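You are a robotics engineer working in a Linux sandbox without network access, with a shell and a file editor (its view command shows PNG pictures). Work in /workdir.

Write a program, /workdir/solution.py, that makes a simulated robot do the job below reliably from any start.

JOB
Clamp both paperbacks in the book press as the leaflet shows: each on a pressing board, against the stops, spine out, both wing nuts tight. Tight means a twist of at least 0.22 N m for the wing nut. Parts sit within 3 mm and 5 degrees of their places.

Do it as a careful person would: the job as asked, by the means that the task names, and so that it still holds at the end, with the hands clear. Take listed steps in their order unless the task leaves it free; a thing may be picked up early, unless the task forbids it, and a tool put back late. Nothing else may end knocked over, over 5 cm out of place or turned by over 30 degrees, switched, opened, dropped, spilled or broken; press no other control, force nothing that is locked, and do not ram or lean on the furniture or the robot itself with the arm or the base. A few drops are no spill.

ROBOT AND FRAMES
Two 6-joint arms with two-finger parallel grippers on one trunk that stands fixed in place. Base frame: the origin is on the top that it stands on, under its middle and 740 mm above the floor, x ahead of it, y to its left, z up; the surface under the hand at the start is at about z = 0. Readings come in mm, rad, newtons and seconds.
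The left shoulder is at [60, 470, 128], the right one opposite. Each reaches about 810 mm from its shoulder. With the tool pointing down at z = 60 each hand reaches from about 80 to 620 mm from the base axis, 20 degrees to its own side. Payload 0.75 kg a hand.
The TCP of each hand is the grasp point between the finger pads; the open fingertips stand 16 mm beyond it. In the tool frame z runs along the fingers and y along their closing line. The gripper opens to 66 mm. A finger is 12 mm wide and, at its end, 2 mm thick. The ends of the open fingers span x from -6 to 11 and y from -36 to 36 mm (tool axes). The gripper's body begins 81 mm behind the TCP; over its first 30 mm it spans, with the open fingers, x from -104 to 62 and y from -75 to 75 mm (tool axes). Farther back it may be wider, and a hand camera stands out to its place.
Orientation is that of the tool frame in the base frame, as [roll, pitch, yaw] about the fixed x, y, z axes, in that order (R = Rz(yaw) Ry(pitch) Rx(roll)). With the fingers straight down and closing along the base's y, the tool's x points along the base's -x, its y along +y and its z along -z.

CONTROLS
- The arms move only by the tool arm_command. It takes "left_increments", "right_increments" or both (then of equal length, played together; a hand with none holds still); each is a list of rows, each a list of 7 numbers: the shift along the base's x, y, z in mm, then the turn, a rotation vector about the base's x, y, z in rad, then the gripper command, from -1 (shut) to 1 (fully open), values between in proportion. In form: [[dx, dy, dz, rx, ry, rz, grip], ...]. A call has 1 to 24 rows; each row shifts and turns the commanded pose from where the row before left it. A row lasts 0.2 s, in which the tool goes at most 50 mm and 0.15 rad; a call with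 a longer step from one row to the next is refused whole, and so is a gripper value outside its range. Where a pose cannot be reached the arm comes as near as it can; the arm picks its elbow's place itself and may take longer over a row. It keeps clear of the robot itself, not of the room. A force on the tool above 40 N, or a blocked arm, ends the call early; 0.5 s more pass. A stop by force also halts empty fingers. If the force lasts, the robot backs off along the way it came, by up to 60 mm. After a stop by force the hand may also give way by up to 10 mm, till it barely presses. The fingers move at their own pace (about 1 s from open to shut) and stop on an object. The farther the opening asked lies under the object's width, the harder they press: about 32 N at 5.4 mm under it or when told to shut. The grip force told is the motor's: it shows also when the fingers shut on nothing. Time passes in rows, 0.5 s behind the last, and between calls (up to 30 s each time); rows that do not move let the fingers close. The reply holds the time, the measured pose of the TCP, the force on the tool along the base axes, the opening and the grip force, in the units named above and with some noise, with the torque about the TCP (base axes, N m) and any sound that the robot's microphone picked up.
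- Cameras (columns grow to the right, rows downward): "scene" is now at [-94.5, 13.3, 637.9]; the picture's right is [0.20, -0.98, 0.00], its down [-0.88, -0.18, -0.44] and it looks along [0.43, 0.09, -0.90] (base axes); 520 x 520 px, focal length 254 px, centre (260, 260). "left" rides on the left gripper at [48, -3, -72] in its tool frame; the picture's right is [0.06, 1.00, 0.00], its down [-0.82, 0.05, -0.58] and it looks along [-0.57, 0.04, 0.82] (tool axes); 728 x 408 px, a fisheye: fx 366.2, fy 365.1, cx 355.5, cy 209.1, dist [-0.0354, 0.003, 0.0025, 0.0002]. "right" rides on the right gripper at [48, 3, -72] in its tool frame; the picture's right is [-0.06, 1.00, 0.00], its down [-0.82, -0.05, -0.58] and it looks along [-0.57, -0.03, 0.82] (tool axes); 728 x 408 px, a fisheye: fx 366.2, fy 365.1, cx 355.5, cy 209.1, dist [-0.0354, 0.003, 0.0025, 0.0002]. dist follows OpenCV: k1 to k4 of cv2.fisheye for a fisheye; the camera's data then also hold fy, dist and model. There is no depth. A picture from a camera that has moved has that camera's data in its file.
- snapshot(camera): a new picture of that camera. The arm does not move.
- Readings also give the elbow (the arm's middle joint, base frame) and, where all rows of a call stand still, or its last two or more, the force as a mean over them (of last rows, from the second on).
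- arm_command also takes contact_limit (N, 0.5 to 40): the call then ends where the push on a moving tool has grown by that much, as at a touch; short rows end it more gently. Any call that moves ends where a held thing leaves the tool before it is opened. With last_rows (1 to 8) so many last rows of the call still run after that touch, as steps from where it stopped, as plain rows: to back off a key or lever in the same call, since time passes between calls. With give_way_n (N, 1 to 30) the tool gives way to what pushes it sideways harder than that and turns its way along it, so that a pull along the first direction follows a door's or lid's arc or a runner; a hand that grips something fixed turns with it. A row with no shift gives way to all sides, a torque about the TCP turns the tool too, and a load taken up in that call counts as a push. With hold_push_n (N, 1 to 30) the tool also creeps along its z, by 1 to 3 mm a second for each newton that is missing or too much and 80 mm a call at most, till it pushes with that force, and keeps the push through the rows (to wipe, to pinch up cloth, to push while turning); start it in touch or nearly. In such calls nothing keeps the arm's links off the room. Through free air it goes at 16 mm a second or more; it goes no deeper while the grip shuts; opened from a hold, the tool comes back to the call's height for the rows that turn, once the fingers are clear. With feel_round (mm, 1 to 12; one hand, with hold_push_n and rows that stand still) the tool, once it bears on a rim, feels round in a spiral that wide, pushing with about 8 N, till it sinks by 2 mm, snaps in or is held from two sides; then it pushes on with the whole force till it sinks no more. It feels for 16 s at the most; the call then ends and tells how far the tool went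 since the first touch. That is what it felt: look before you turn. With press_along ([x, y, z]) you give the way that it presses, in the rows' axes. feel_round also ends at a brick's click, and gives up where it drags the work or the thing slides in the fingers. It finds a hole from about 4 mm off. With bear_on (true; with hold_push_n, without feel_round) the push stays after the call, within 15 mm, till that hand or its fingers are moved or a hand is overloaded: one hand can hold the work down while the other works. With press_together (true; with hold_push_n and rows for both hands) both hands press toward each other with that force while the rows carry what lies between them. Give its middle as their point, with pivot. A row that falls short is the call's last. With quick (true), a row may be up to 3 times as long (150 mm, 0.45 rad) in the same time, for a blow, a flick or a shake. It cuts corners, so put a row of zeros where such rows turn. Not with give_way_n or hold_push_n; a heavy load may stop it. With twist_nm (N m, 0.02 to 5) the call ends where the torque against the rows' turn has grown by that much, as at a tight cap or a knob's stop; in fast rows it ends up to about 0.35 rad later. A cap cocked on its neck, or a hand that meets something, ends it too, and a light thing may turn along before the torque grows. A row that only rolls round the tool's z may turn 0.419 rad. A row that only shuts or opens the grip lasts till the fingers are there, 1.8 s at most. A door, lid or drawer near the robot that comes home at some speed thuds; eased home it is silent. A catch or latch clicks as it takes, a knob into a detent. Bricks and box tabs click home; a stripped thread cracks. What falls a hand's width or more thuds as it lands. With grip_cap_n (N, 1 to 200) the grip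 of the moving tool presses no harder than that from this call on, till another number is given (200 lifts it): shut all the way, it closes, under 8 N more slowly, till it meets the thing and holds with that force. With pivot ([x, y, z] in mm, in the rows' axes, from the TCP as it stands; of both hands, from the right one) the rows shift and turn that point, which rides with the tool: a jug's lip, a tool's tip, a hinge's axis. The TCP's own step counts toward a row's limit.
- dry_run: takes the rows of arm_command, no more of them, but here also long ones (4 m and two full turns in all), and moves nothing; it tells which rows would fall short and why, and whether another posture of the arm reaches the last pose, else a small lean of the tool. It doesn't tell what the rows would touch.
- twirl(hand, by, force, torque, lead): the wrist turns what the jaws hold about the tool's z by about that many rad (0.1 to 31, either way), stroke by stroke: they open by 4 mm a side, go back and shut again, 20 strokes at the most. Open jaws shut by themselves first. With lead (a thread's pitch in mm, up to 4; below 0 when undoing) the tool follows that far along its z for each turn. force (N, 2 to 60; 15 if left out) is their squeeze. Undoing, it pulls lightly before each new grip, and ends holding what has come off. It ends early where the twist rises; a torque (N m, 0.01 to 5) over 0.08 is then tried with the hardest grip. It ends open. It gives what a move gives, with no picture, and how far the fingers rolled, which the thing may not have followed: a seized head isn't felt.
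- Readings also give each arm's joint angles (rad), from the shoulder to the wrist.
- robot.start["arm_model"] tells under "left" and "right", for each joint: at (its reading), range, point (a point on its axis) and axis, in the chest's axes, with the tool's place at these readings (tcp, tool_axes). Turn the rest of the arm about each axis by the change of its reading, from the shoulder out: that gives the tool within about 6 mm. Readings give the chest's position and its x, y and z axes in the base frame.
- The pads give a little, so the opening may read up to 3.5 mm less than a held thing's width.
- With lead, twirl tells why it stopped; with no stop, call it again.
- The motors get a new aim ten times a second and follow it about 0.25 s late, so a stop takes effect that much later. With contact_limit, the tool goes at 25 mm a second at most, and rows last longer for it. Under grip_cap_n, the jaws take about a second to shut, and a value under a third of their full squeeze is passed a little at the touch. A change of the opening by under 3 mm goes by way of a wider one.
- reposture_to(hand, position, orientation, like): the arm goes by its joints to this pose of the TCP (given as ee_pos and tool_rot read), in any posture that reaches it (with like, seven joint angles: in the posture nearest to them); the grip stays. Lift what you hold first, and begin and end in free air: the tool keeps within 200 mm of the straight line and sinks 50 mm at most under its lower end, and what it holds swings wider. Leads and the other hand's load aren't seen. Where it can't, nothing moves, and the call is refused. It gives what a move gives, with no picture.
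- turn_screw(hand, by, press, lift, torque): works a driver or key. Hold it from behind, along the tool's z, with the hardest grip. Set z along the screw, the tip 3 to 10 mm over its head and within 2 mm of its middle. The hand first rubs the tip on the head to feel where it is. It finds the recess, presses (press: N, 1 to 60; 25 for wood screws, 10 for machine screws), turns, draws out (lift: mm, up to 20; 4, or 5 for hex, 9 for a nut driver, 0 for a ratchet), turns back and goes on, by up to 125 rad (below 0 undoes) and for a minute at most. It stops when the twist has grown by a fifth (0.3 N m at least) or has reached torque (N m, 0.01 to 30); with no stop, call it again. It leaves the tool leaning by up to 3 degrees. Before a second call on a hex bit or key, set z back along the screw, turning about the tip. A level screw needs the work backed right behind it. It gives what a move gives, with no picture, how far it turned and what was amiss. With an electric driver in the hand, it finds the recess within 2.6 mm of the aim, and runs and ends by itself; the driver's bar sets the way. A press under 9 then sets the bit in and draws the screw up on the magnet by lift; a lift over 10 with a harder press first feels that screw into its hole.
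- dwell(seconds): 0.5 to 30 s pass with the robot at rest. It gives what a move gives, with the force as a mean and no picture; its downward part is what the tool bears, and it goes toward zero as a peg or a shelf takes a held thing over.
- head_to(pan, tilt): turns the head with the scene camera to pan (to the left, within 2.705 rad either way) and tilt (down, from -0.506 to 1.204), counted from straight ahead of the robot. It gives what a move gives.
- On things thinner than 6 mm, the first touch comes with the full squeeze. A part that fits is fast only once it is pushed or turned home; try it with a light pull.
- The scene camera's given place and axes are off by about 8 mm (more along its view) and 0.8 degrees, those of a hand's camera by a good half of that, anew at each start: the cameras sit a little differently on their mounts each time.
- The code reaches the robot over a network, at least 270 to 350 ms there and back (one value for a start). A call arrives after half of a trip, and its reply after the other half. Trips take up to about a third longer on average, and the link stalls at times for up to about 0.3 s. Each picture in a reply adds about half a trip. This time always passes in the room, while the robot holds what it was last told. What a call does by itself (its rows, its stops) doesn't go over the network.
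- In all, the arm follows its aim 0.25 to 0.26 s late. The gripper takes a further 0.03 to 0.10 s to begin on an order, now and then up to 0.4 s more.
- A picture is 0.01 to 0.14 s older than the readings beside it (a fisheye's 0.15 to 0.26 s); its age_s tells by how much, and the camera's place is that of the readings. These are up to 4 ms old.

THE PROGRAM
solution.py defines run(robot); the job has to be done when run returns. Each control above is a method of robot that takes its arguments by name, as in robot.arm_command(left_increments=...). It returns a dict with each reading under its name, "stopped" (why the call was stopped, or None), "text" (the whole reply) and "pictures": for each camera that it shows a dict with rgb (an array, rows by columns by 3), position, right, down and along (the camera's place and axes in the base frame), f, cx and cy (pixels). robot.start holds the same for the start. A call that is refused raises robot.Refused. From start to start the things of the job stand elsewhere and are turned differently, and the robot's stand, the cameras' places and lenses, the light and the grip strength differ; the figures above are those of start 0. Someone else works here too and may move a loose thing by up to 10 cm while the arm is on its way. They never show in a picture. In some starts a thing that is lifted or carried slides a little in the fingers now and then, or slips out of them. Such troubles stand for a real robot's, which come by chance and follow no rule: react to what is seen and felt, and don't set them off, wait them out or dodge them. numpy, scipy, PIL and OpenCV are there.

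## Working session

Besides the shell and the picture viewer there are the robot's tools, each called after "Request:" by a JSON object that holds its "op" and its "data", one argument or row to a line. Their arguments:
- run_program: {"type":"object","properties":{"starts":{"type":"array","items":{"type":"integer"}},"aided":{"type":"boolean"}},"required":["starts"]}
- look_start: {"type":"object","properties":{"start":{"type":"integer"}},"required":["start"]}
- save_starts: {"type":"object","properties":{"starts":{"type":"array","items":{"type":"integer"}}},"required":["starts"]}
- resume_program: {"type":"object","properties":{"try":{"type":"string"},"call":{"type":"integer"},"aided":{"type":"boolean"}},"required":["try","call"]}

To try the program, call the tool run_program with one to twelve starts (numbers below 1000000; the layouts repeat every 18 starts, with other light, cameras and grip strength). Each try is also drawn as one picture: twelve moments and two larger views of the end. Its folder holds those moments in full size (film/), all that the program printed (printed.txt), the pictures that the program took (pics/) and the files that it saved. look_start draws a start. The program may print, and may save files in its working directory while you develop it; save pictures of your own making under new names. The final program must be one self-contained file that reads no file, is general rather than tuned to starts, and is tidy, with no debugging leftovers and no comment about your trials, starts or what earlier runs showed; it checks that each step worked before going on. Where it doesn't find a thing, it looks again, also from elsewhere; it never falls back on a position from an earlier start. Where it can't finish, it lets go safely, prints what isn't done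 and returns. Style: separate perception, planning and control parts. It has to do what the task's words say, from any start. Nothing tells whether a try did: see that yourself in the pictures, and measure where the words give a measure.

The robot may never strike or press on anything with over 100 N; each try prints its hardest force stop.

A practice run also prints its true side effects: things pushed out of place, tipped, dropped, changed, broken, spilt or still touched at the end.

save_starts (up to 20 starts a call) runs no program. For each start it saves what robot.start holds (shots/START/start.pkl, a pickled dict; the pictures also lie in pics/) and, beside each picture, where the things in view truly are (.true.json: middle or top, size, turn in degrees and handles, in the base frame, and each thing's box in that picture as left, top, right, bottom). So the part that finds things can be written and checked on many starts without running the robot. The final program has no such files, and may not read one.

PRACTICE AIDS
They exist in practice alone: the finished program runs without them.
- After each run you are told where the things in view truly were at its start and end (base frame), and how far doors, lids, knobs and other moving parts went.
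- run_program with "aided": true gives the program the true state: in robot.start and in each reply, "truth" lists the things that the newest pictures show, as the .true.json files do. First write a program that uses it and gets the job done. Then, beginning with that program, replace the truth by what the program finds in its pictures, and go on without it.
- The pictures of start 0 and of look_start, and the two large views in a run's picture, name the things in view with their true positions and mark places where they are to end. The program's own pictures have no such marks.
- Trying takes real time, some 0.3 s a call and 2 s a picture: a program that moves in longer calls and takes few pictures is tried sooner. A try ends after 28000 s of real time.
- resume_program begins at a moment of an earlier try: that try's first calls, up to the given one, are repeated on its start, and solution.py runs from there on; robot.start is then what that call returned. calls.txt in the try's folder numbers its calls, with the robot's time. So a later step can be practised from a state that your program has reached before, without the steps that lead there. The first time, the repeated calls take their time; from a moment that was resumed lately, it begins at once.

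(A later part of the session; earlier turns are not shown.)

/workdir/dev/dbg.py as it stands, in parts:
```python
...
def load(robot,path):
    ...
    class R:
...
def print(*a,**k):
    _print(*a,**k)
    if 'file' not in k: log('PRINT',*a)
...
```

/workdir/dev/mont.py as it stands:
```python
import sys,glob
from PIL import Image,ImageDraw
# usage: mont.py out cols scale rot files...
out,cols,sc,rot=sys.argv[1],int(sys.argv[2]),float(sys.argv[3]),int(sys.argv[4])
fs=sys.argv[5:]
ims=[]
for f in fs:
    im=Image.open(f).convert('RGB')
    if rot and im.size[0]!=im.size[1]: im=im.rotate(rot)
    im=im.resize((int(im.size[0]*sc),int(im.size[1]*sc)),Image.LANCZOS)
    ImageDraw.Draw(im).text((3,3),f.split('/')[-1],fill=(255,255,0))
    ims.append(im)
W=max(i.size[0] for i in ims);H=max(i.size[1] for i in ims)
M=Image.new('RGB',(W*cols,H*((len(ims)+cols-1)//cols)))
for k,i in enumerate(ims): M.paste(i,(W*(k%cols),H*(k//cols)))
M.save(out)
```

```bash
cd /workdir; for d in runs/024_* runs/025_*; do echo == $d; awk '/PLAN (green|pink)/{p=1} p&&/see (left|right) (green|pink) paperback OK/{a=b;b=$0} p&&/\] hold /{sub(/.* at /,"",a); sub(/.* at /,"",b); sub(/yaw.*/,"",a); sub(/yaw.*held/,"",b); sub(/T \[.*gap/,"gap"); print a,b,$0;p=0}' $d/log.txt | tr -s ' ' | cut -c1-200; done | head -70
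```

```text
== runs/024_start18
[ 350.8 -120.5 62.8] [ 348.7 -122.3 93.5] [-0.8 -3.1 -0. -0.3 -0.3 -0. ] [ 85] hold right at [ 349.4 -121.1 142.9] F [ 1. -0.7 -10.7] gap 19.6 33.4
[161.3 -1.3 52.9] [160.3 1.6 81.8] [-0.1 -1.5 0.3 0.4 -0.3 0.3] [108] hold left at [160.2 0.1 132.7] F [ -0.4 -1.1 -11.1] gap 19.6 33.2
[ 348.2 -174.1 59.7] [ 345.1 -174.8 92.9] [ 1.3 -0.8 0.3 0.5 0. 0.6] [197] hold right at [ 348. -174.8 144.5] F [ -0.7 -1. -10.8] gap 16.3 33.4
[160.8 1. 51.9] [160.1 3. 80.5] [ 0.3 -2.1 -0.4 -0.4 0.1 0.8] [219] hold left at [160.4 1.7 130.9] F [ 0. -0.2 -11. ] gap 16.4 32.8
== runs/024_start19
[409. -86.5 63. ] [407. -86.7 92.8] [ 1.2 0.2 0.1 0.1 0.3 -0.6] [ 94] hold right at [408.8 -85.5 145.4] F [ 1.8 2. -10.1] gap 19.4 22.9
[ 407.4 -139.7 61.3] [ 406. -141.3 89. ] [ 0.1 0.5 0.4 0.5 -0. 0.5] [176] hold right at [ 407.8 -140.9 142. ] F [ 1.4 1.8 -9.9] gap 16.7 24.4
== runs/024_start20
[407.1 -71.6 65. ] [405.2 -73.9 93.8] [-0.2 -2.9 0.2 -0.1 -0.1 -0.3] [ 81] hold right at [405.8 -72. 143.4] F [ -2.1 -2.7 -10.7] gap 19.4 32.8
[ 406.9 -126. 59.3] [ 404.3 -127.4 94.1] [-0. -0.3 0.4 0.5 -0.2 -0. ] [186] hold right at [ 404.5 -127.7 146.4] F [ 1. 0. -9.7] gap 16.2 33.0
== runs/024_start21
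[392.9 -94.1 61.6] [390.7 -92.8 97.6] [ 1. 0.3 0.4 0.6 -0.1 -0.7] [108] hold right at [391.1 -91.4 150.4] F [ -5.9 -5. -11.3] gap 19.4 33.0
[130. -1.1 51.9] [129. 1.9 81. ] [-0.8 -1.9 -0. 0. 0. 0.4] [130] hold left at [129.2 1.7 131.6] F [ 0.2 -1.1 -10.6] gap 19.6 32.6
[ 389.9 -148.1 61.9] [ 386.1 -152.6 90.1] [-0.9 -2.1 0.1 0. 0.4 0.1] [228] hold right at [ 386.8 -151.4 140.5] F [ -1.9 -0.5 -10.9] gap 16.6 33.0
[130.1 1. 51.6] [128.8 5.7 81.8] [ 2.8 -0.5 -0.3 -0.4 -0.2 0.8] [251] hold left at [128.8 2.4 133.8] F [ 0. 0.2 -10.6] gap 16.7 32.7
== runs/025_start22
== runs/025_start23
[ 412.1 -133. 60.9] [ 411.3 -134.5 88.1] [-1.1 1.1 0.1 0.1 0.2 -0.3] [ 87] hold right at [ 411.4 -134.3 134.6] F [ -3.1 -2.4 -10.2] gap 19.3 23.3
[130.5 0.3 52.6] [130.5 2.5 85.2] [ 0.7 -2. 0.4 0.5 -0.3 -0.4] [110] hold left at [130.3 0.8 128.7] F [ 0.5 -1.6 -11. ] gap 19.5 23.2
== runs/025_start24
[ 404.2 -187. 60.4] [ 401.4 -189.2 93.4] [-1.4 -2.1 -0.1 -0.4 -0.3 -0.3] [102] hold right at [ 401.5 -189. 136.7] F [ -0.1 0.3 -11.3] gap 19.6 22.8
[131.3 29.9 52.9] [130.9 33.1 85.5] [-0.7 -1.6 -0.2 -0.3 0.1 0.2] [125] hold left at [131.3 32.5 129.4] F [ -0.1 0.8 -11.9] gap 19.9 22.9
[ 404.9 -241.8 60.3] [ 402.5 -243.9 89.7] [-1.4 -2.9 -0.3 -0.4 0.1 -0.6] [256] hold right at [ 402.7 -243.8 132.4] F [ 1.7 1.9 -11.4] gap 16.5 22.7
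[129.4 32.7 52.5] [130.2 36.5 83.1] [-0.2 -1.3 0. -0.3 -0.1 0.7] [281] hold left at [130.2 35.4 127.3] F [ -0.7 0.4 -10.9] gap 16.5 23.2
== runs/025_start26
[411.4 -86. 62.1] [410.8 -86.3 97. ] [-1.5 -0.7 -0.4 -0.4 0.4 1.4] [ 87] hold right at [412. -86.3 142.1] F [ -1.5 -1.7 -11.6] gap 19.2 33.4
[160.1 2.1 53. ] [159.2 5.6 86.2] [ 0. -3. -0.3 -0.8 0.1 -0.4] [114] hold left at [159.4 5. 128.7] F [ 0.3 1.7 -10.6] gap 19.4 32.7
[ 421.5 -142.6 59.1] [ 417.8 -144.6 86.3] [0. 1.9 0.4 0. 0.1 0.7] [215] hold right at [ 419.7 -142.7 133.6] F [ -0.9 -0.2 -11. ] gap 16.4 33.6
[161.5 0.4 51.7] [159.5 1.4 85.4] [-1.6 -3.1 -0.3 -0.8 -0.2 0.5] [240] hold left at [161.9 0.5 127.8] F [ -0.2 -0.5 -10.1] gap 16.3 33.0
== runs/025_start27
[ 406. -188.3 61.1] [ 406. -189.9 88.3] [-1.6 -0.4 -0.4 -0.6 -0. 0. ] [ 88] hold right at [ 409. -189.6 134.2] F [ 0.1 0.7 -11.3] gap 19.6 30.8
[ 406.3 -243.2 60.6] [ 405.4 -243.7 92.7] [-0.3 -0.1 0.2 0.3 -0.1 0.6] [173] hold right at [ 410.8 -242.8 140. ] F [ 2.8 2.5 -10.8] gap 16.4 31.0
== runs/025_start29
[409.3 -68.7 60.3] [404.7 -69.1 93.7] [ 1.7 -0.9 0.5 0.2 -0.3 1. ] [106] hold right at [409.5 -67.5 138.4] F [ 1.1 3.5 -9.3] gap 19.6 33.1
[162.8 2.5 52. ] [163.2 4.3 82.5] [ 0.4 -1.2 -0.1 -0.1 -0.1 -0.6] [132] hold left at [163.1 3.1 126.8] F [ 0.5 -1. -10.7] gap 19.6 33.1
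[ 405.4 -122.3 59.4] [ 405.4 -123.2 87.5] [ 1.1 0. -0.1 0.5 -0.1 -0.8] [251] hold right at [ 407.4 -123.6 133.1] F [ -2.4 -1.3 -11.2] gap 16.9 33.0
[161. 1.3 51.3] [160.3 2. 85. ] [ 0.5 -0.2 0.2 0.6 -0. -0. ] [275] hold left at [160.6 1.3 130.3] F [ 0.4 -1. -10.7] gap 16.5 32.8
== runs/025_start30
[398.6 -73. 61.2] [396.8 -76. 87.2] [-0.2 -0.6 0. -0.2 -0.1 -0.8] [ 90] hold right at [399.3 -74.6 132.3] F [ -3.9 -4.2 -11. ] gap 19.7 32.8
[130.7 61.1 52.8] [129. 66.7 82.4] [-0.9 -3.1 0.1 0.5 -0.1 -0.3] [111] hold left at [128.9 64.6 124.8] F [ -0.3 1.3 -11.5] gap 19.6 33.0
[ 397.9 -127.5 60.5] [ 395.2 -130.7 86.4] [ 0.5 0.9 -0.1 -0.1 -0.1 1.2] [216] hold right at [ 398.8 -130.3 133. ] F [ 0.6 0.7 -10.2] gap 16.4 33.4
[131.2 61.3 51.9] [129.3 65.1 82.9] [ 1.5 -3. 0.2 0.5 0.2 -0.3] [238] hold left at [130.1 64.8 125.4] F [ -0.9 1.9 -11.3] gap 16.5 32.6
== runs/025_start31
[416.2 -87.3 59.1] [416.4 -88.1 93.9] [-1.7 -2.7 -0.3 -0.3 0. 0.6] [ 91] hold right at [415.9 -87.8 136.7] F [-9. -8.8 -7.8] gap 19.5 33.1
[ 414. -139.9 60. ] [ 415.5 -140.4 95.8] [-3.2 -0.6 -0.3 -0.2 0.1 -0.4] [282] hold right at [ 411.5 -140.9 141.1] F [ -4. -3.5 -10.8] gap 16.9 33.2
== runs/025_start32
[355.4 -84.7 60.9] [353.9 -86.9 89.7] [-1.5 -2.4 -0.4 -0.9 -0. 0.1] [ 92] hold right at [353.7 -85.8 132.8] F [ -2.2 -0.9 -10.3] gap 19.7 31.0
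[159.5 0.3 53. ] [158.5 2. 81.6] [-0.4 -0.9 0.2 0.6 0.3 0.1] [117] hold left at [159.4 0.9 126.2] F [ -0.1 0.2 -11.2] gap 19.6 30.9
[ 351.4 -138.5 59.5] [ 350.2 -140.3 90.4] [ 0.3 -1.1 -0.2 -0. 0.1 1.1] [206] hold right at [ 352.8 -140.8 134.8] F [ 0.5 1.5 -11. ] gap 16.3 31.0
[157.8 1.5 52. ] [156.8 4.3 81.2] [ 1.6 -1.8 0.1 0.1 0.1 0.4] [231] hold left at [156.1 3.1 124.9] F [ -0.3 0.1 -10.4] gap 16.6 30.9
== runs/025_start34
[412.4 -80.7 63.9] [410.1 -82.1 89.1] [ 0.7 0.9 0.1 -0.1 0.3 0.1] [129] hold right at [413.4 -80.3 135.7] F [ -0.3 -0.3 -11.9] gap 19.5 26.6
[162.4 0.8 53.2] [162. 1.4 83.1] [ 0.8 -0.2 0.1 0.2 0.5 -0.2] [152] hold left at [162. 0.4 128.4] F [ -0.5 0.3 -10.9] gap 19.7 27.1
[ 408.2 -132.4 62. ] [ 405.4 -133.3 96.3] [ 1.4 -1.5 0. 0.1 0.1 1.3] [234] hold right at [ 413.2 -133.2 142.1] F [ 0.1 -0.5 -10.8] gap 16.7 27.1
== runs/025_start35
[ 406. -135.5 58.6] [ 406.9 -136.6 87.1] [-2.6 -1.4 0. 0.4 -0.1 0.6] [ 75] hold right at [ 406.1 -136.6 131.3] F [ 0. -0.8 -10. ] gap 19.7 30.2
== runs/025_start38
[406.5 -71.1 65.4] [405.4 -72. 103. ] [-1.8 -0.4 0. -0.3 -0. -0.2] [ 86] hold right at [404.1 -71.7 148.2] F [-13.3 -15.3 -10. ] gap 19.6 32.9
[ 406.6 -126.4 60.4] [ 405.5 -128.3 91.7] [ 0.3 -0.1 0.4 0.3 -0.1 0.7] [169] hold right at [ 406.9 -127.8 137.1] F [ -1.7 -1.1 -10. ] gap 16.6 32.7
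```

```bash
cd /workdir; python dev/mont.py /tmp/m.jpg 2 0.8 0 runs/025_start34/ov_0078_right.jpg runs/025_start34/ov_0102_right.jpg runs/025_start34/ov_0125_right.jpg runs/025_start34/ov_0129_right.jpg
```

```text
(no output)
```

View /tmp/m.jpg

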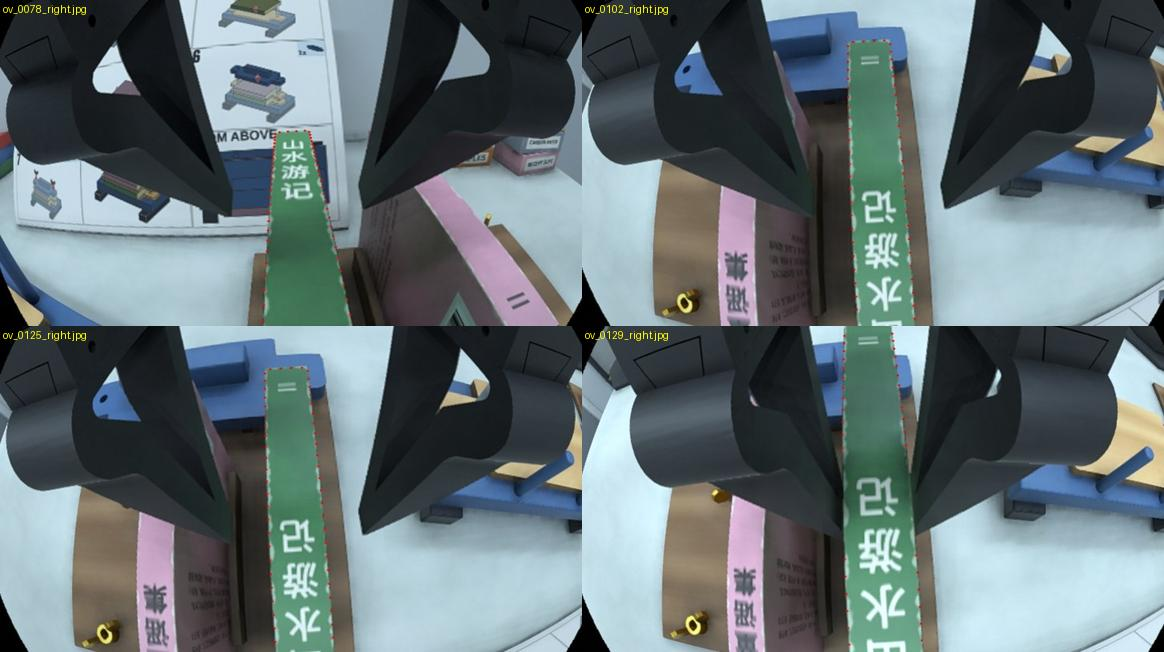

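```bash
cd /workdir; grep -E "STEP|PRINT|STOPPED|SOUND|PLAN|SCAN|EXAMINE" runs/025_start31/log.txt | sed -n '/STEP 6/,/STEP 8/p' | sed "s/('press', [^)]*), //; s/('leafl', [^)]*)//" | cut -c1-220 | head -50; grep -E "SCAN" runs/025_start31/log.txt | head -2; ls runs/025_start31/ov_04[789]* runs/025_start31/ov_05[012]*; ls runs/025_start31/pics | sed -n '1,3p'
```

```text
[371] STEP 6 screw_on t 1007.0 cpu 192
[375] EXAMINE [('wing ', [375, -202, 17], 76, np.float64(1.0)), ('wing ', [518, -219, 11], 69, np.float64(-0.46))]
[375] PLAN wing nut places 0 0.1s ('right', 'grasp', [6], 'final', array([195.6,  93.8, 128.1,  -0.2,   0.1, -37.4]))
[469] STEP 7 screw_on t 1270.1 cpu 240
[469] PLAN wing nut places 0 0.1s None
[473] SCAN [('parts', [360, -170, 15], -90), ]
[475] SCAN [('parts', [360, -170, 15], -90), ]
[479] EXAMINE [('wing ', [196, 94, 134], -2, np.float64(1.0))]
[483] SCAN [('parts', [360, -170, 15], -90), ]
[485] SCAN [('parts', [359, -170, 15], -90), ]
[487] SCAN [('parts', [359, -170, 15], -90), ]
[490] EXAMINE [('wing ', [195, 94, 134], -3, np.float64(1.0)), ('wing ', [79, 7, 30], -92, np.float64(-0.44))]
[490] PLAN wing nut places 3534 2.4s None
[490] PRINT Trouble: no hand can bring the wing nut to its place.
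[494] PLAN wing nut places 0 0.2s None
[498] SCAN [('parts', [359, -170, 15], -90), ]
[500] SCAN [('parts', [359, -170, 15], -90), ]
[502] EXAMINE [('wing ', [195, 94, 134], -3, np.float64(1.0))]
[505] SCAN [('parts', [359, -170, 15], -90), ]
[507] SCAN [('parts', [358, -170, 15], -90), ]
[509] SCAN [('parts', [359, -170, 15], -90), ]
[512] EXAMINE [('wing ', [195, 94, 134], -3, np.float64(1.0)), ('wing ', [68, -17, 6], -133, np.float64(-0.45))]
[512] PLAN wing nut places 3497 1.9s None
[512] PRINT Trouble: no hand can bring the wing nut to its place.
[516] PLAN wing nut places 0 0.1s None
[520] SCAN [('parts', [359, -170, 15], -90), ]
[522] SCAN [('parts', [359, -170, 15], -90), ]
[524] EXAMINE [('wing ', [195, 94, 134], -3, np.float64(1.0))]
[527] SCAN [('parts', [358, -170, 15], -90), ]
[529] SCAN [('parts', [358, -170, 15], -90), , ('wing ', [513, -217, 21], -29)]
[532] EXAMINE [('wing ', [194, 94, 134], -3, np.float64(1.0)), ('wing ', [520, -218, 8], 66, np.float64(-0.49))]
[532] PLAN wing nut places 3494 3.5s ('right', 'grasp', [21], 'via', array([130. , -30. ,  12.5,  88.7,  88.7,  54.3]))
[553] PLAN wing nut places 0 0.1s ('left', 'grasp', [11], 'final', array([336.7, 204. , 127.5,  -0.1,   0.2, -22.5]))
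[644] STEP 8 tighten t 1765.8 cpu 369
[  8] SCAN [('press', [266, 146, 65], 37), ('press', [309, 458, 22], -103), ('press', [427, 433, 19], -103), ('green', [418, -91, 54], 180), ('pink ', [410, -145, 56], 180), ('plate', [271, -176, 37], -91), ('wing ', [366, -205, 21], 79), ('parts', [355, -174, 15], -90), ('leafl', [642, 156, 133], -85)]
[311] SCAN [('press', [267, 149, 67], 38), ('plate', [272, -171, 44], -90), ('wing ', [372, -201, 21], 79), ('parts', [360, -170, 15], -90), ('leafl', [650, 164, 133], -85)]
runs/025_start31/ov_0473_scene.jpg
runs/025_start31/ov_0475_scene.jpg
runs/025_start31/ov_0483_scene.jpg
runs/025_start31/ov_0485_scene.jpg
runs/025_start31/ov_0487_scene.jpg
runs/025_start31/ov_0498_scene.jpg
runs/025_start31/ov_0500_scene.jpg
runs/025_start31/ov_0505_scene.jpg
runs/025_start31/ov_0507_scene.jpg
runs/025_start31/ov_0509_scene.jpg
runs/025_start31/ov_0520_scene.jpg
runs/025_start31/ov_0522_scene.jpg
runs/025_start31/ov_0527_scene.jpg
runs/025_start31/ov_0529_scene.jpg
000_left.json
000_left.png
000_right.json
```

```bash
cd /workdir; grep -E "parts holder|see .* green paperback" runs/025_start35/log.txt | head -12 | cut -c1-200; grep -B3 -A3 "slipped\|left the tool" runs/024_start21/log.txt | cut -c1-220 | head -24
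```

```text
[  8]  see scene parts holder OK (430 0.91 0.86) chi 1 d [-0.9 -3.3  3.  -0.2 -0.4 -0.3] at [ 363.7 -216.6   15. ] yaw -90.1 up [ 0.   0.  57.3] 
[ 66]  see right green paperback OK (47 1.00 0.63) chi 1 d [-1.8  0.3  0.7  0.1 -0.5  0.5] at [ 405.5 -135.5   58.2] yaw -180.0 up [ -0.  -57.3  -1. ] 
[ 68]  see right green paperback OK (48 0.94 0.51) chi 2 d [-1.2 -0.  -0.3  0.2 -0.1  0.7] at [ 406.3 -135.5   58.2] yaw -179.9 up [  0.  -57.3  -0.9] 
[ 70]  see right green paperback OK (49 0.90 0.49) chi 3 d [ 0.4 -1.  -0.4  0.3  0.   0.6] at [ 406.  -135.5   58.6] yaw -179.9 up [  0.  -57.3  -0.9] 
[ 75]  see right green paperback OK (37 0.95 0.31) chi 3 d [-2.4 -1.3 -0.2  0.1  0.   0.7] at [ 406.9 -136.6   87.1] yaw 179.9 up [ -0.1 -57.3   0.4] held [-2.6 -1.4  0.   0.4 -0.1  0.6]
[ 79]  see scene green paperback OK (129 0.98 0.35) chi 5 d [ 2.  -0.5 -1.5  0.7  0.9 -0.4] at [347.4 -48.9 180.6] yaw -10.0 up [ 5.7 33.4 46.2] held [-2.7 -1.4  0.5  1.  -0.   0.6]
[ 80]  see right green paperback OK (37 0.86 0.43) chi 0 d [-0.3  0.1  0.1  0.1 -0.  -0.2] at [347.2 -48.9 180.6] yaw -10.0 up [ 5.7 33.4 46.2] held [-2.8 -1.3  0.6  1.1 -0.   0.5]
[ 83]  see right green paperback OK (37 0.92 0.42) chi 0 d [ 0.   0.2 -0.  -0.1 -0.  -0.1] at [354.6 -12.3 131.6] yaw -10.1 up [ 6.1 34.  45.7] held [-2.8 -1.3  1.   1.4 -0.1  0.5]
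[ 86]  see right green paperback OK (38 0.92 0.41) chi 1 d [ 0.2 -0.1  0.1 -0.1  0.1  0.2] at [357.    7.2 104.8] yaw -10.2 up [ 6.4 34.1 45.6] held [-2.8 -1.3  1.   1.4 -0.   0.5]
[ 99]  see right green paperback OK (90 0.99 0.58) chi 2 d [-1.   3.2  0.9 -0.6  0.3  1.4] at [354.3  -6.5  69. ] yaw -8.8 up [ 0.5  0.5 57.3] 
[101]  see right green paperback FAIL (108 0.99 0.78) chi 57 d [ 4.1  2.5 -0.3  1.1  0.1  0.2] at [354.2  -7.4  69. ] yaw -8.8 up [ 0.2  0.7 57.3] 
[106]  see right green paperback OK (102 0.99 0.81) chi 4 d [ 4.4 -0.8 -0.7  0.5  0.7  0.3] at [361.    9.1  68.2] yaw -9.7 up [ 0.6 -0.6 57.3] 
[ 42]  see left pressing board OK (53 0.89 0.69) chi 0 d [ 0.3  0.3  0.  -0.7 -0.   0.2] at [404.2 378.8  62.9] yaw 77.6 up [ 0.1 -0.1 57.3] held [ 0.8  0.4  1.3 -0.5 -0.2  0.3]
[ 42] hold left at [385.1 291.4  71.8]  F [ 0.4  0.1 -9.6] T [-0.2  -0.37  0.  ] gap 39.6 33.1
[ 43]  see scene press OK (508 0.96 0.75) chi 1 d [-2.8  0.9 -0.2 -0.  -0.1  0.3] at [289.4  63.7  66.5] yaw -177.4 up [-0.1  0.  57.3] 
[ 44] STOPPED arm_command stopped in row 9 (left hand): the held thing left the tool; the commanded pose is now the measured one
[ 44] PRINT Trouble: the left hand was stopped in row 9 (left hand): the held thing left the tool; the commanded pose is now the measured one.
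[ 44] CLEAR left at [328.7 211.7 116.8]  F [ 2.  -2.1  5.1] T [0.17 0.36 0.01] gap 0.1 25.9
[ 48] CLEAR right at [ 265.9 -498.3  303.7]  F [-2.   1.1 -1.6] T [-0.04 -0.13  0.  ] gap 65.9 0.0
[ 53]  see scene press OK (508 0.95 0.75) chi 0 d [-0.1  0.  -0.  -0.1 -0.1  0. ] at [289.4  63.7  66.5] yaw -177.4 up [-0.1  0.  57.3] 
--
[745]  see left platen OK (160 0.80 0.57) chi 14 d [-0.4 -0.8 -0.2  0.6 -0.1 -0.3] at [291.5  63.3 126.8] yaw 2.4 up [-0.2 -0.2 57.3] 
[745]  see left wing nut OK (73 0.89 0.43) chi 1 d [-0.1 -0.2 -0.  -0.2 -0.1 -3.2] at [381.2  66.9 131.9] yaw 10.6 up [-0.5  0.6 57.3] 
[745] INSPECT wing nut True [ 89.4  -0.1 120.2   1.1  -0.4 167.5]
[754] STOPPED arm_command stopped in row 3 (left hand): the held thing left the tool; the commanded pose is now the measured one
[756] TURN 0 left lean 0 limit 0.24 True level 120.1 off [-1.  -0.4 10.2] 42:0.06 54:0.09 65:0.14 77:0.13 89:0.24 92:0.25 82:0.04 71:-0.03
[759]  see left wing nut OK (106 0.85 0.66) chi 1 d [-0.2 -0.6  0.4 -0.   0.3 -0. ] at [381.2  66.9 131.9] yaw 10.6 up [-0.4  0.6 57.3] 
[759]  see left press OK (65 0.75 0.93) chi 1 d [-0.1 -0.4 -0.1  0.1 -0.1 -0.1] at [291.2  62.4  67. ] yaw -177.4 up [-0.2 -0.  57.3] 
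--
[774]  see left platen OK (97 0.92 0.61) chi 6 d [-0.2 -0.2  0.8 -0.1 -0.  -0.2] at [291.5  63.3 126.8] yaw 2.4 up [-0.1 -0.2 57.3] 
[774]  see left wing nut FAIL (0 0.00 0.00) chi 0 d [ 0. -0.  0.  0.  0.  0.] at [381.2  66.9 131.7] yaw -56.5 up [-0.4  0.6 57.3] 
[774] INSPECT wing nut True [ 89.3  -0.1 120.    1.2   0.2 126.2]
[780] STOPPED arm_command stopped in row 3 (left hand): the held thing left the tool; the commanded pose is now the measured one
[782] TURN 0 left lean 0 limit 0.48 True level 120.0 off [ 1.  -1.1 12.6] 42:0.03 53:0.36 56:0.38 58:0.49 46:-0.02 35:0.01
[785]  see left wing nut OK (108 0.81 0.60) chi 4 d [ 1.  -0.8 -0.1  0.5  0.8 -2.4] at [381.2  66.9 131.7] yaw -58.9 up [-0.4 -0.1 57.3] 
[785]  see left press OK (77 0.83 0.96) chi 2 d [ 0.  -0.6  0.1  0.1 -0.2 -0.1] at [291.2  62.4  67.1] yaw -177.4 up [-0.2 -0.  57.3] 
```

```bash
cd /workdir; ls runs/025_start35/film; ls runs/025_start35/pics | grep scene | grep png | tr '\n' ' '; python dev/mont.py /tmp/m.jpg 4 0.6 0 runs/025_start35/film/*.png
```

```text
00_0s.png
01_43s.png
02_67s.png
03_98s.png
04_125s.png
05_164s.png
06_200s.png
07_238s.png
08_305s.png
09_382s.png
10_451s.png
11_556s.png
000_scene.png 010_scene.png 055_scene.png 101_scene.png 
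```

View /tmp/m.jpg

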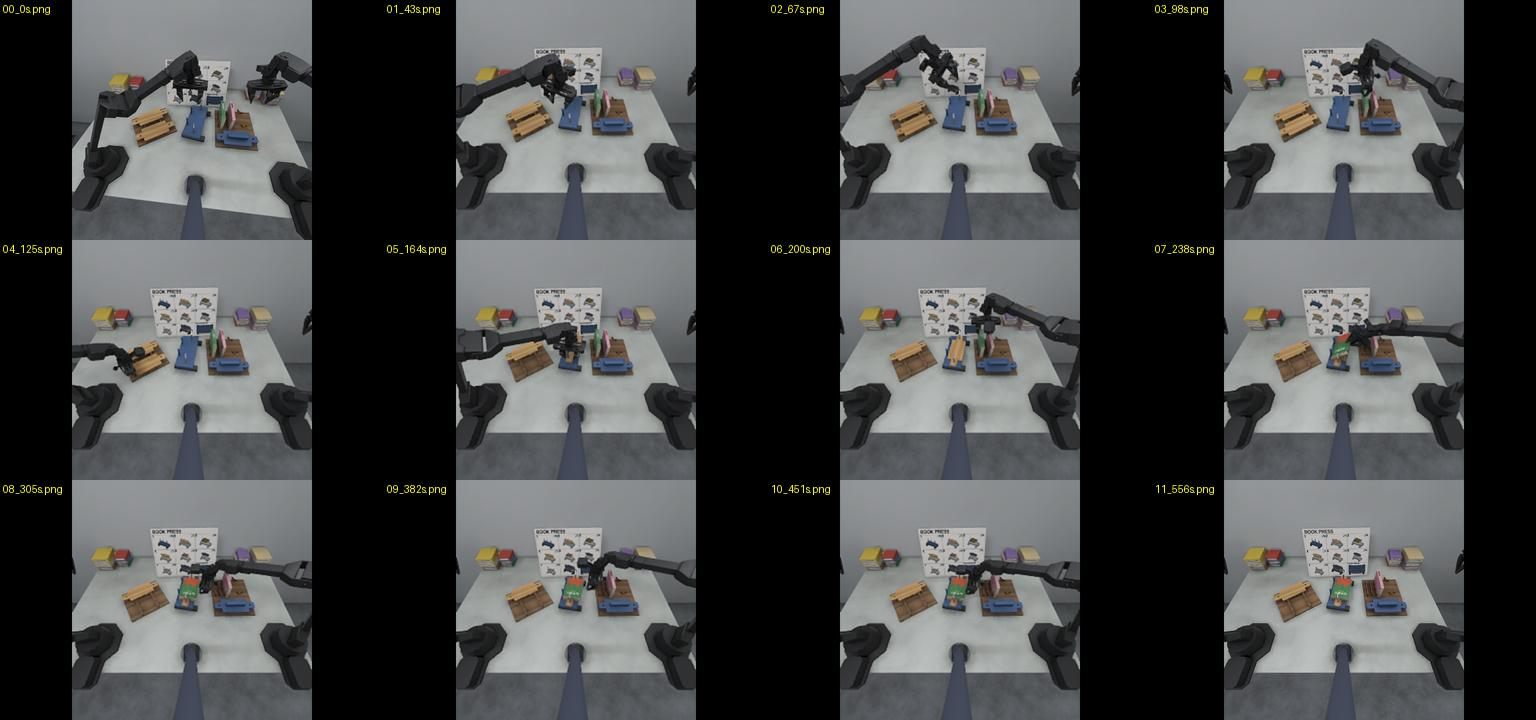

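```bash
cd /workdir; python - <<'E'
import cv2,numpy as np,glob
fs=sorted(glob.glob('runs/025_start35/film/*.png'))[6:]
ims=[cv2.resize(cv2.imread(f)[130:330,200:400] if cv2.imread(f).shape[0]>450 else cv2.imread(f)[90:250,150:310],(500,500),interpolation=cv2.INTER_CUBIC) for f in fs]
print(cv2.imread(fs[0]).shape)
cv2.imwrite('/tmp/m.jpg',np.vstack([np.hstack(ims[:3]),np.hstack(ims[3:])]))
E
awk '$1>=86 && $1<=135' runs/025_start35/calls.txt | tr '\n' '|'
```

```text
(400, 640, 3)
86 238.2 s snapshot|87 240.8 s arm_command|88 242.0 s arm_command|89 243.4 s arm_command|90 244.6 s arm_command|91 246.7 s arm_command|92 248.3 s arm_command|93 253.9 s arm_command|94 255.1 s arm_command|95 256.4 s arm_command|96 257.8 s arm_command|97 260.2 s arm_command|98 262.6 s arm_command|99 262.9 s snapshot|100 269.4 s arm_command|101 269.7 s snapshot|102 274.3 s arm_command|103 275.6 s arm_command|104 279.4 s arm_command|105 282.1 s arm_command|106 282.4 s snapshot|107 285.7 s arm_command|108 286.0 s snapshot|109 290.6 s arm_command|110 291.9 s arm_command|111 293.9 s arm_command|112 296.6 s arm_command|113 296.9 s snapshot|114 299.9 s arm_command|115 300.2 s snapshot|116 305.2 s arm_command|117 306.4 s arm_command|118 307.6 s arm_command|119 310.2 s arm_command|120 312.9 s arm_command|121 313.2 s snapshot|122 316.4 s arm_command|123 316.7 s snapshot|124 320.8 s arm_command|125 322.2 s arm_command|126 324.9 s arm_command|127 327.5 s arm_command|128 327.8 s snapshot|129 330.9 s arm_command|130 332.5 s arm_command|131 334.6 s arm_command|132 336.8 s arm_command|133 339.6 s arm_command|134 339.9 s snapshot|135 345.1 s arm_command|
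```

View /tmp/m.jpg

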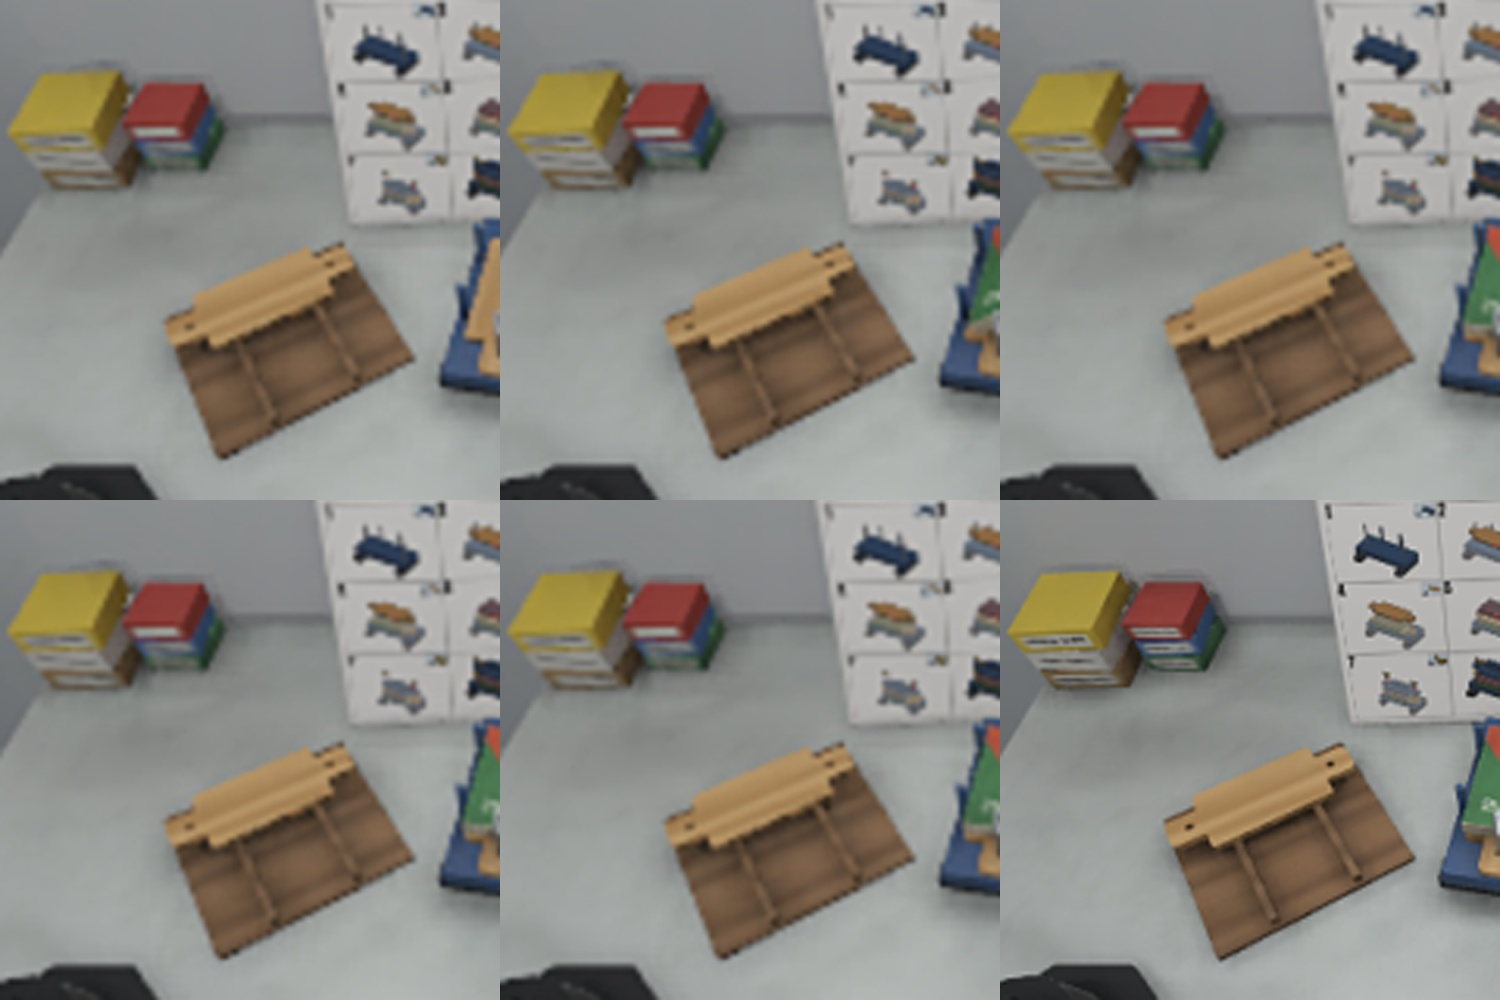

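```bash
cd /workdir; python - <<'E'
import cv2,numpy as np,glob
fs=sorted(glob.glob('runs/025_start35/film/*.png'))[6:]
ims=[cv2.resize(cv2.imread(f)[110:250,290:450],(480,420),interpolation=cv2.INTER_CUBIC) for f in fs]
cv2.imwrite('/tmp/m.jpg',np.vstack([np.hstack(ims[:3]),np.hstack(ims[3:])]))
E
```

```text
(no output)
```

View /tmp/m.jpg

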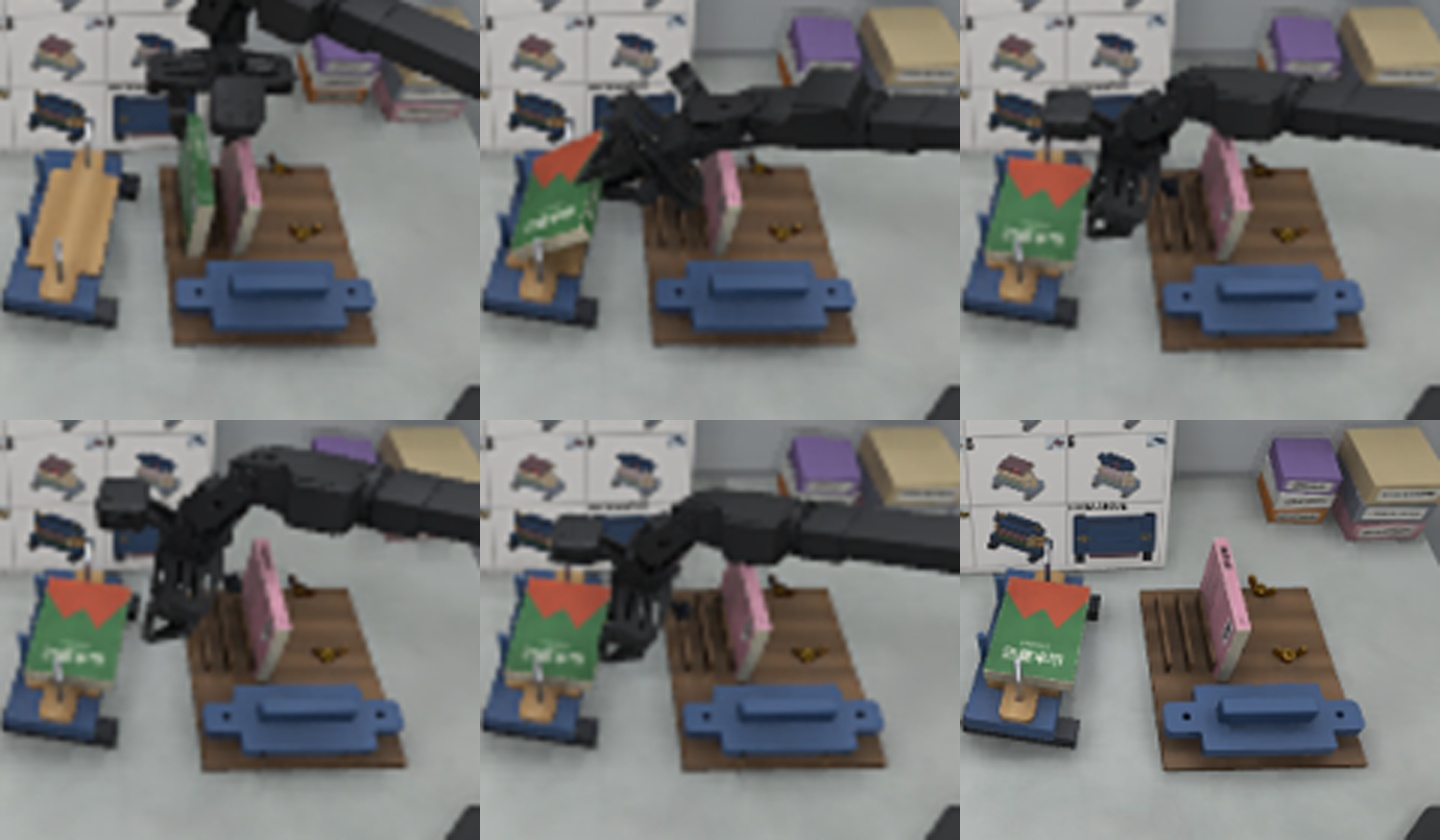

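```bash
cd /workdir; grep -n "" runs/025_start31/calls.txt | sed -n '488,492p;510,514p'; ls runs/025_start31/pics | grep png | awk -F_ '{print}' | sed -n '150,200p' | tr '\n' ' '; sed -n 200,320p src/c_vision.py
```

```text
488:488 1339.5 s arm_command
489:489 1340.7 s arm_command
490:490 1341.1 s snapshot
491:491 1349.4 s arm_command
492:492 1351.8 s arm_command
510:510 1411.6 s arm_command
511:511 1412.9 s arm_command
512:512 1413.2 s snapshot
513:513 1420.1 s arm_command
514:514 1422.5 s arm_command
607_left.png 609_left.png 611_left.png 617_left.png 621_left.png 626_left.png 632_left.png 636_left.png 641_left.png 647_left.png 654_left.png 661_left.png 668_left.png 676_left.png 683_left.png 690_left.png 698_left.png 722_left.png 746_left.png 772_left.png 795_left.png 820_left.png 844_left.png 867_left.png 891_left.png 913_left.png 931_left.png 949_left.png 973_left.png 985_left.png     if sighting.clear.sum() < 6:
        return pose
    root = root * min(1, 6 / sighting.span(root))
    steep, clear = sighting.steepness(np.arange(-20, 20.1, 0.5))
    edges = np.float32(np.where(clear, steep / (steep + 10), 0.3)[sighting.clear])
    rates = np.float32(sighting.rates[sighting.clear] @ root)

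    def merit(draws, span):
        columns = np.clip(np.float32(2 * draws) @ rates.T + 40.5, 0, 80).astype(int)
        return cv2.blur(edges, (2 * int(span / 2) + 1, 1))[np.arange(len(edges)), columns].mean(1)

    return pose @ from_twist(root @ anneal(merit, sighting.span(root), 1200)[1])


class Fit:
    """A shape's pose refined on the picture's edges, with what the picture says about it."""

    def __init__(self, picture, shape, pose, expected, covariance, screens=(), reaches=(4, 3, 2, 2, 1.5, 1.5, 1.2)):
        stiffness = np.linalg.inv(covariance)
        for reach in reaches:
            sighting = Sighting(picture, shape, pose, screens)
            offsets, strength = sighting.offsets(reach)
            pull, step = stiffness @ to_twist(inverse(pose) @ expected), np.zeros(6)
            strength = strength * 2.5 * min(1, 80 / max(strength.sum(), 1))
            for _ in range(4):
                misses = offsets - sighting.rates @ step
                weights = strength / (1 + (2 * misses / reach) ** 2) ** 2
                self.information = sighting.rates.T @ (sighting.rates * weights[:, None])
                step = np.linalg.solve(self.information + stiffness, sighting.rates.T @ (weights * offsets) + pull)
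            pose = pose @ from_twist(step)
        self.pose, self.gradient = pose, sighting.rates.T @ (weights * (offsets - sighting.rates @ step))
        self.surprise = to_twist(inverse(pose) @ expected) @ stiffness @ to_twist(inverse(pose) @ expected)
        self.count = int(sighting.clear.sum())
        self.share = ((np.abs(misses) < 1) & (strength > 0.2 * strength.max(initial=1e-6))).sum() / max(self.count, 1)
        self.contrast = 0.0
        border = sighting.outline & sighting.clear
        if shape.colour and border.any():
            inside, outside = (picture.sample(picture.tint(shape.colour), sighting.pixels[border] + side * sighting.normals[border])
                               for side in (-1.8, 1.8))
            self.contrast = float((inside - outside).mean())
        self.merit, self.support = self.share * self.contrast * min(self.count, 90), self.count * (self.share - 0.5)
        self.good = self.count >= 20 and self.share > 0.55 and self.contrast > (0.04 if self.support > 25 else 0.12)


def match(picture, shape, expected, covariance, screens=()):
    """Finds a shape about its expected pose in the camera's frame."""
    _, pose = search(picture, shape, expected, covariance, screens)
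    _, pose = search(picture, shape, pose, covariance / 16, screens, 800)
    starts = [pose, align(picture, shape, pose, covariance, screens), align(picture, shape, expected, covariance, screens)]
    fits = [Fit(picture, shape, start, expected, covariance, screens) for start in starts]
    return max(fits, key=lambda fit: (fit.good, fit.support - fit.surprise))


def blobs(picture, camera, shape, height, most):
    """Places at a height over the table where the picture has much of a shape's colour."""
    size = np.sort(np.ptp(shape.bounds, axis=0))[1] * picture.focal[0] / (camera[2, 3] * 1.3)
    density = cv2.GaussianBlur(picture.tint(shape.colour) * picture.clear, (0, 0), max(1.5, size / 3))
    window = np.ones((2 * int(size / 2) + 5,) * 2)
    peaks = np.argwhere((density == cv2.dilate(density, window)) & (density > 0.06))
    places = []
    for row, column in peaks[np.argsort(-density[tuple(peaks.T)])]:
        ray = camera[:3, :3] @ picture.ray(np.array([column, row]))
        place = camera[:3, 3] + ray * (height - camera[2, 3]) / min(ray[2], -1e-3)
        if 40 < place[0] < 760 and abs(place[1]) < 680:
            places.append(place)
    return places[:most]


def discover(picture, camera, shape, rests, screens=(), most=8):
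    """Fits of a shape that lies anywhere in view in one of these resting poses, the best first."""
    middle, trials = shape.bounds.mean(0), []
    size = np.linalg.norm(np.ptp(shape.bounds, axis=0))
    for rest in rests:
        centre = carry(rest, middle)
        doubt = spread((size / 10, size / 10, 4), (1, 1, 7), inverse(rest) @ shift(centre))
        for place, yaw in itertools.product(blobs(picture, camera, shape, centre[2], most), np.arange(0, 360, 20) * DEG):
            pose = inverse(camera) @ shift(place) @ turn(yaw * Z) @ shift(-centre) @ rest
            trials.append((*search(picture, shape, pose, doubt, screens, 250), doubt))
    fits, tried = [], []
    for _, pose, doubt in sorted(trials, key=lambda trial: -trial[0]):
        gaps = [separation(pose, other) for other in tried]
        if len(tried) < 12 and all(distance > size / 8 or angle > 0.5 for distance, angle in gaps):
            tried.append(pose)
            fits.append(match(picture, shape, pose, doubt / 2, screens))
    return sorted(fits, key=lambda fit: -fit.merit)


def title_first(picture, pose):
    """A book's pose in the camera's frame, turned over if the title on its spine isn't at the -x end."""
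    spine = np.array([[(end * x, -BOOK_WIDTH / 2, z) for x in range(8, 53, 2) for z in (-2, 0, 2)] for end in (-1, 1)])
    busy = picture.sample(np.float32(picture.colours[..., 2]), picture.project(carry(pose, spine))).std(1)
    return pose if busy[0] > busy[1] else pose @ turn(np.pi * Y)


def rack_under(green, pink):
    """The pose of the parts holder if the books at these poses stand in it, else None."""
    across = (pink - green)[:3, 3]
    normals = [np.sign(book[:3, 2] @ across) * book[:3, 2] for book in (green, pink)]
    if abs(np.linalg.norm(across) - 55) > 12 or max(angle_between(normal, across) for normal in normals) > 0.35:
        return None
    frame = flat(*(green + pink)[:2, 3] / 2, 0, np.arctan2(*np.sum(normals, axis=0)[1::-1]))
    return frame @ shift(*-np.mean(list(RACK_SLOTS.values()), axis=0), 0)


def find_leaflet(picture, camera):
    """The pose of a sheet with three rows of three dark drawings, or None."""
    brightness = np.float32(picture.colours[..., 2])
    darkness = cv2.morphologyEx(brightness, cv2.MORPH_BLACKHAT, np.ones((25, 25)))
    ink = cv2.GaussianBlur(np.clip(darkness / 0.4, 0, 1), (0, 0), 1.5)
    places = np.array(list(itertools.product(range(300, 800, 8), range(-500, 500, 8), [0])))
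    marks = np.vstack([leaflet_marks(0, 0), leaflet_marks(-52, -22), leaflet_marks(52, -22)])
    best, found = 0.62, None
    for yaw in np.arange(-150, -29, 5) * DEG:
        points = carry(inverse(camera), places[:, None] + carry(turn(yaw * Z), marks))
        seen = picture.sample(ink, picture.project(points))
        merit = seen[:, :9].mean(1) - seen[:, 9:].mean(1)
        if merit.max() > best:
            best, found = merit.max(), flat(*places[merit.argmax()], yaw)
    return found
```

```bash
cd /workdir; python - <<'E'
import pickle,numpy as np
f=open('runs/025_start31/matches.pkl','rb');R=[]
while True:
    try:R.append(pickle.load(f))
    except EOFError:break
for n in (375,490,512,532):
    print(n,[(r['k'],r['name'],r['count'],round(r['share'],2),round(r['contrast'],2),np.round(r['pose'][:3,3]).tolist()) for r in R if r['n']==n and r['share']>0.62][:8])
E
ls runs/025_start31/pics | grep png | sort -n | awk -F_ '$1>560 && $1<700' | tr '\n' ' '
```

```text
375 [(104, 'right', 155, np.float64(0.83), 0.67, [-1.0, -2.0, 211.0]), (104, 'right', 156, np.float64(0.83), 0.65, [-1.0, -3.0, 211.0]), (104, 'right', 153, np.float64(0.7), 0.49, [-7.0, 115.0, 281.0]), (104, 'right', 155, np.float64(0.83), 0.64, [-1.0, -2.0, 209.0]), (104, 'right', 155, np.float64(0.83), 0.63, [-1.0, -2.0, 208.0]), (104, 'right', 156, np.float64(0.83), 0.65, [-1.0, -3.0, 210.0]), (104, 'right', 152, np.float64(0.64), 0.27, [-6.0, 103.0, 252.0]), (104, 'right', 155, np.float64(0.7), 0.46, [-7.0, 112.0, 275.0])]
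490 [(127, 'left', 20, np.float64(0.8), 0.25, [28.0, 174.0, 517.0]), (127, 'left', 30, np.float64(0.9), 0.16, [26.0, 165.0, 486.0]), (127, 'left', 6, np.float64(0.83), 0.99, [18.0, 157.0, 521.0]), (127, 'left', 8, np.float64(0.62), 0.98, [34.0, 161.0, 488.0]), (127, 'left', 23, np.float64(0.91), 0.02, [27.0, 164.0, 526.0]), (127, 'left', 12, np.float64(0.92), 0.58, [12.0, 133.0, 449.0]), (127, 'left', 19, np.float64(0.84), 0.02, [23.0, 154.0, 497.0])]
512 [(134, 'left', 4, np.float64(0.75), 0.97, [17.0, 154.0, 520.0]), (134, 'left', 4, np.float64(1.0), 0.99, [14.0, 145.0, 492.0]), (134, 'left', 13, np.float64(0.92), 0.88, [13.0, 141.0, 451.0]), (134, 'left', 3, np.float64(1.0), 0.96, [31.0, 160.0, 491.0]), (134, 'left', 14, np.float64(0.93), 0.87, [12.0, 139.0, 445.0]), (134, 'left', 34, np.float64(0.76), 0.3, [41.0, 170.0, 515.0]), (134, 'left', 15, np.float64(0.87), 0.73, [14.0, 152.0, 487.0]), (134, 'left', 14, np.float64(0.86), 0.83, [13.0, 153.0, 488.0])]
532 [(140, 'right', 159, np.float64(0.8), 0.4, [5.0, 0.0, 202.0]), (140, 'right', 159, np.float64(0.77), 0.41, [5.0, 0.0, 202.0])]
568_scene.png 570_scene.png 572_left.png 575_scene.png 577_scene.png 580_right.png 584_right.png 586_right.png 588_right.png 592_right.png 595_right.png 601_right.png 607_left.png 609_left.png 611_left.png 617_left.png 621_left.png 626_left.png 632_left.png 636_left.png 641_left.png 647_left.png 654_left.png 661_left.png 668_left.png 676_left.png 683_left.png 690_left.png 698_left.png 
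```

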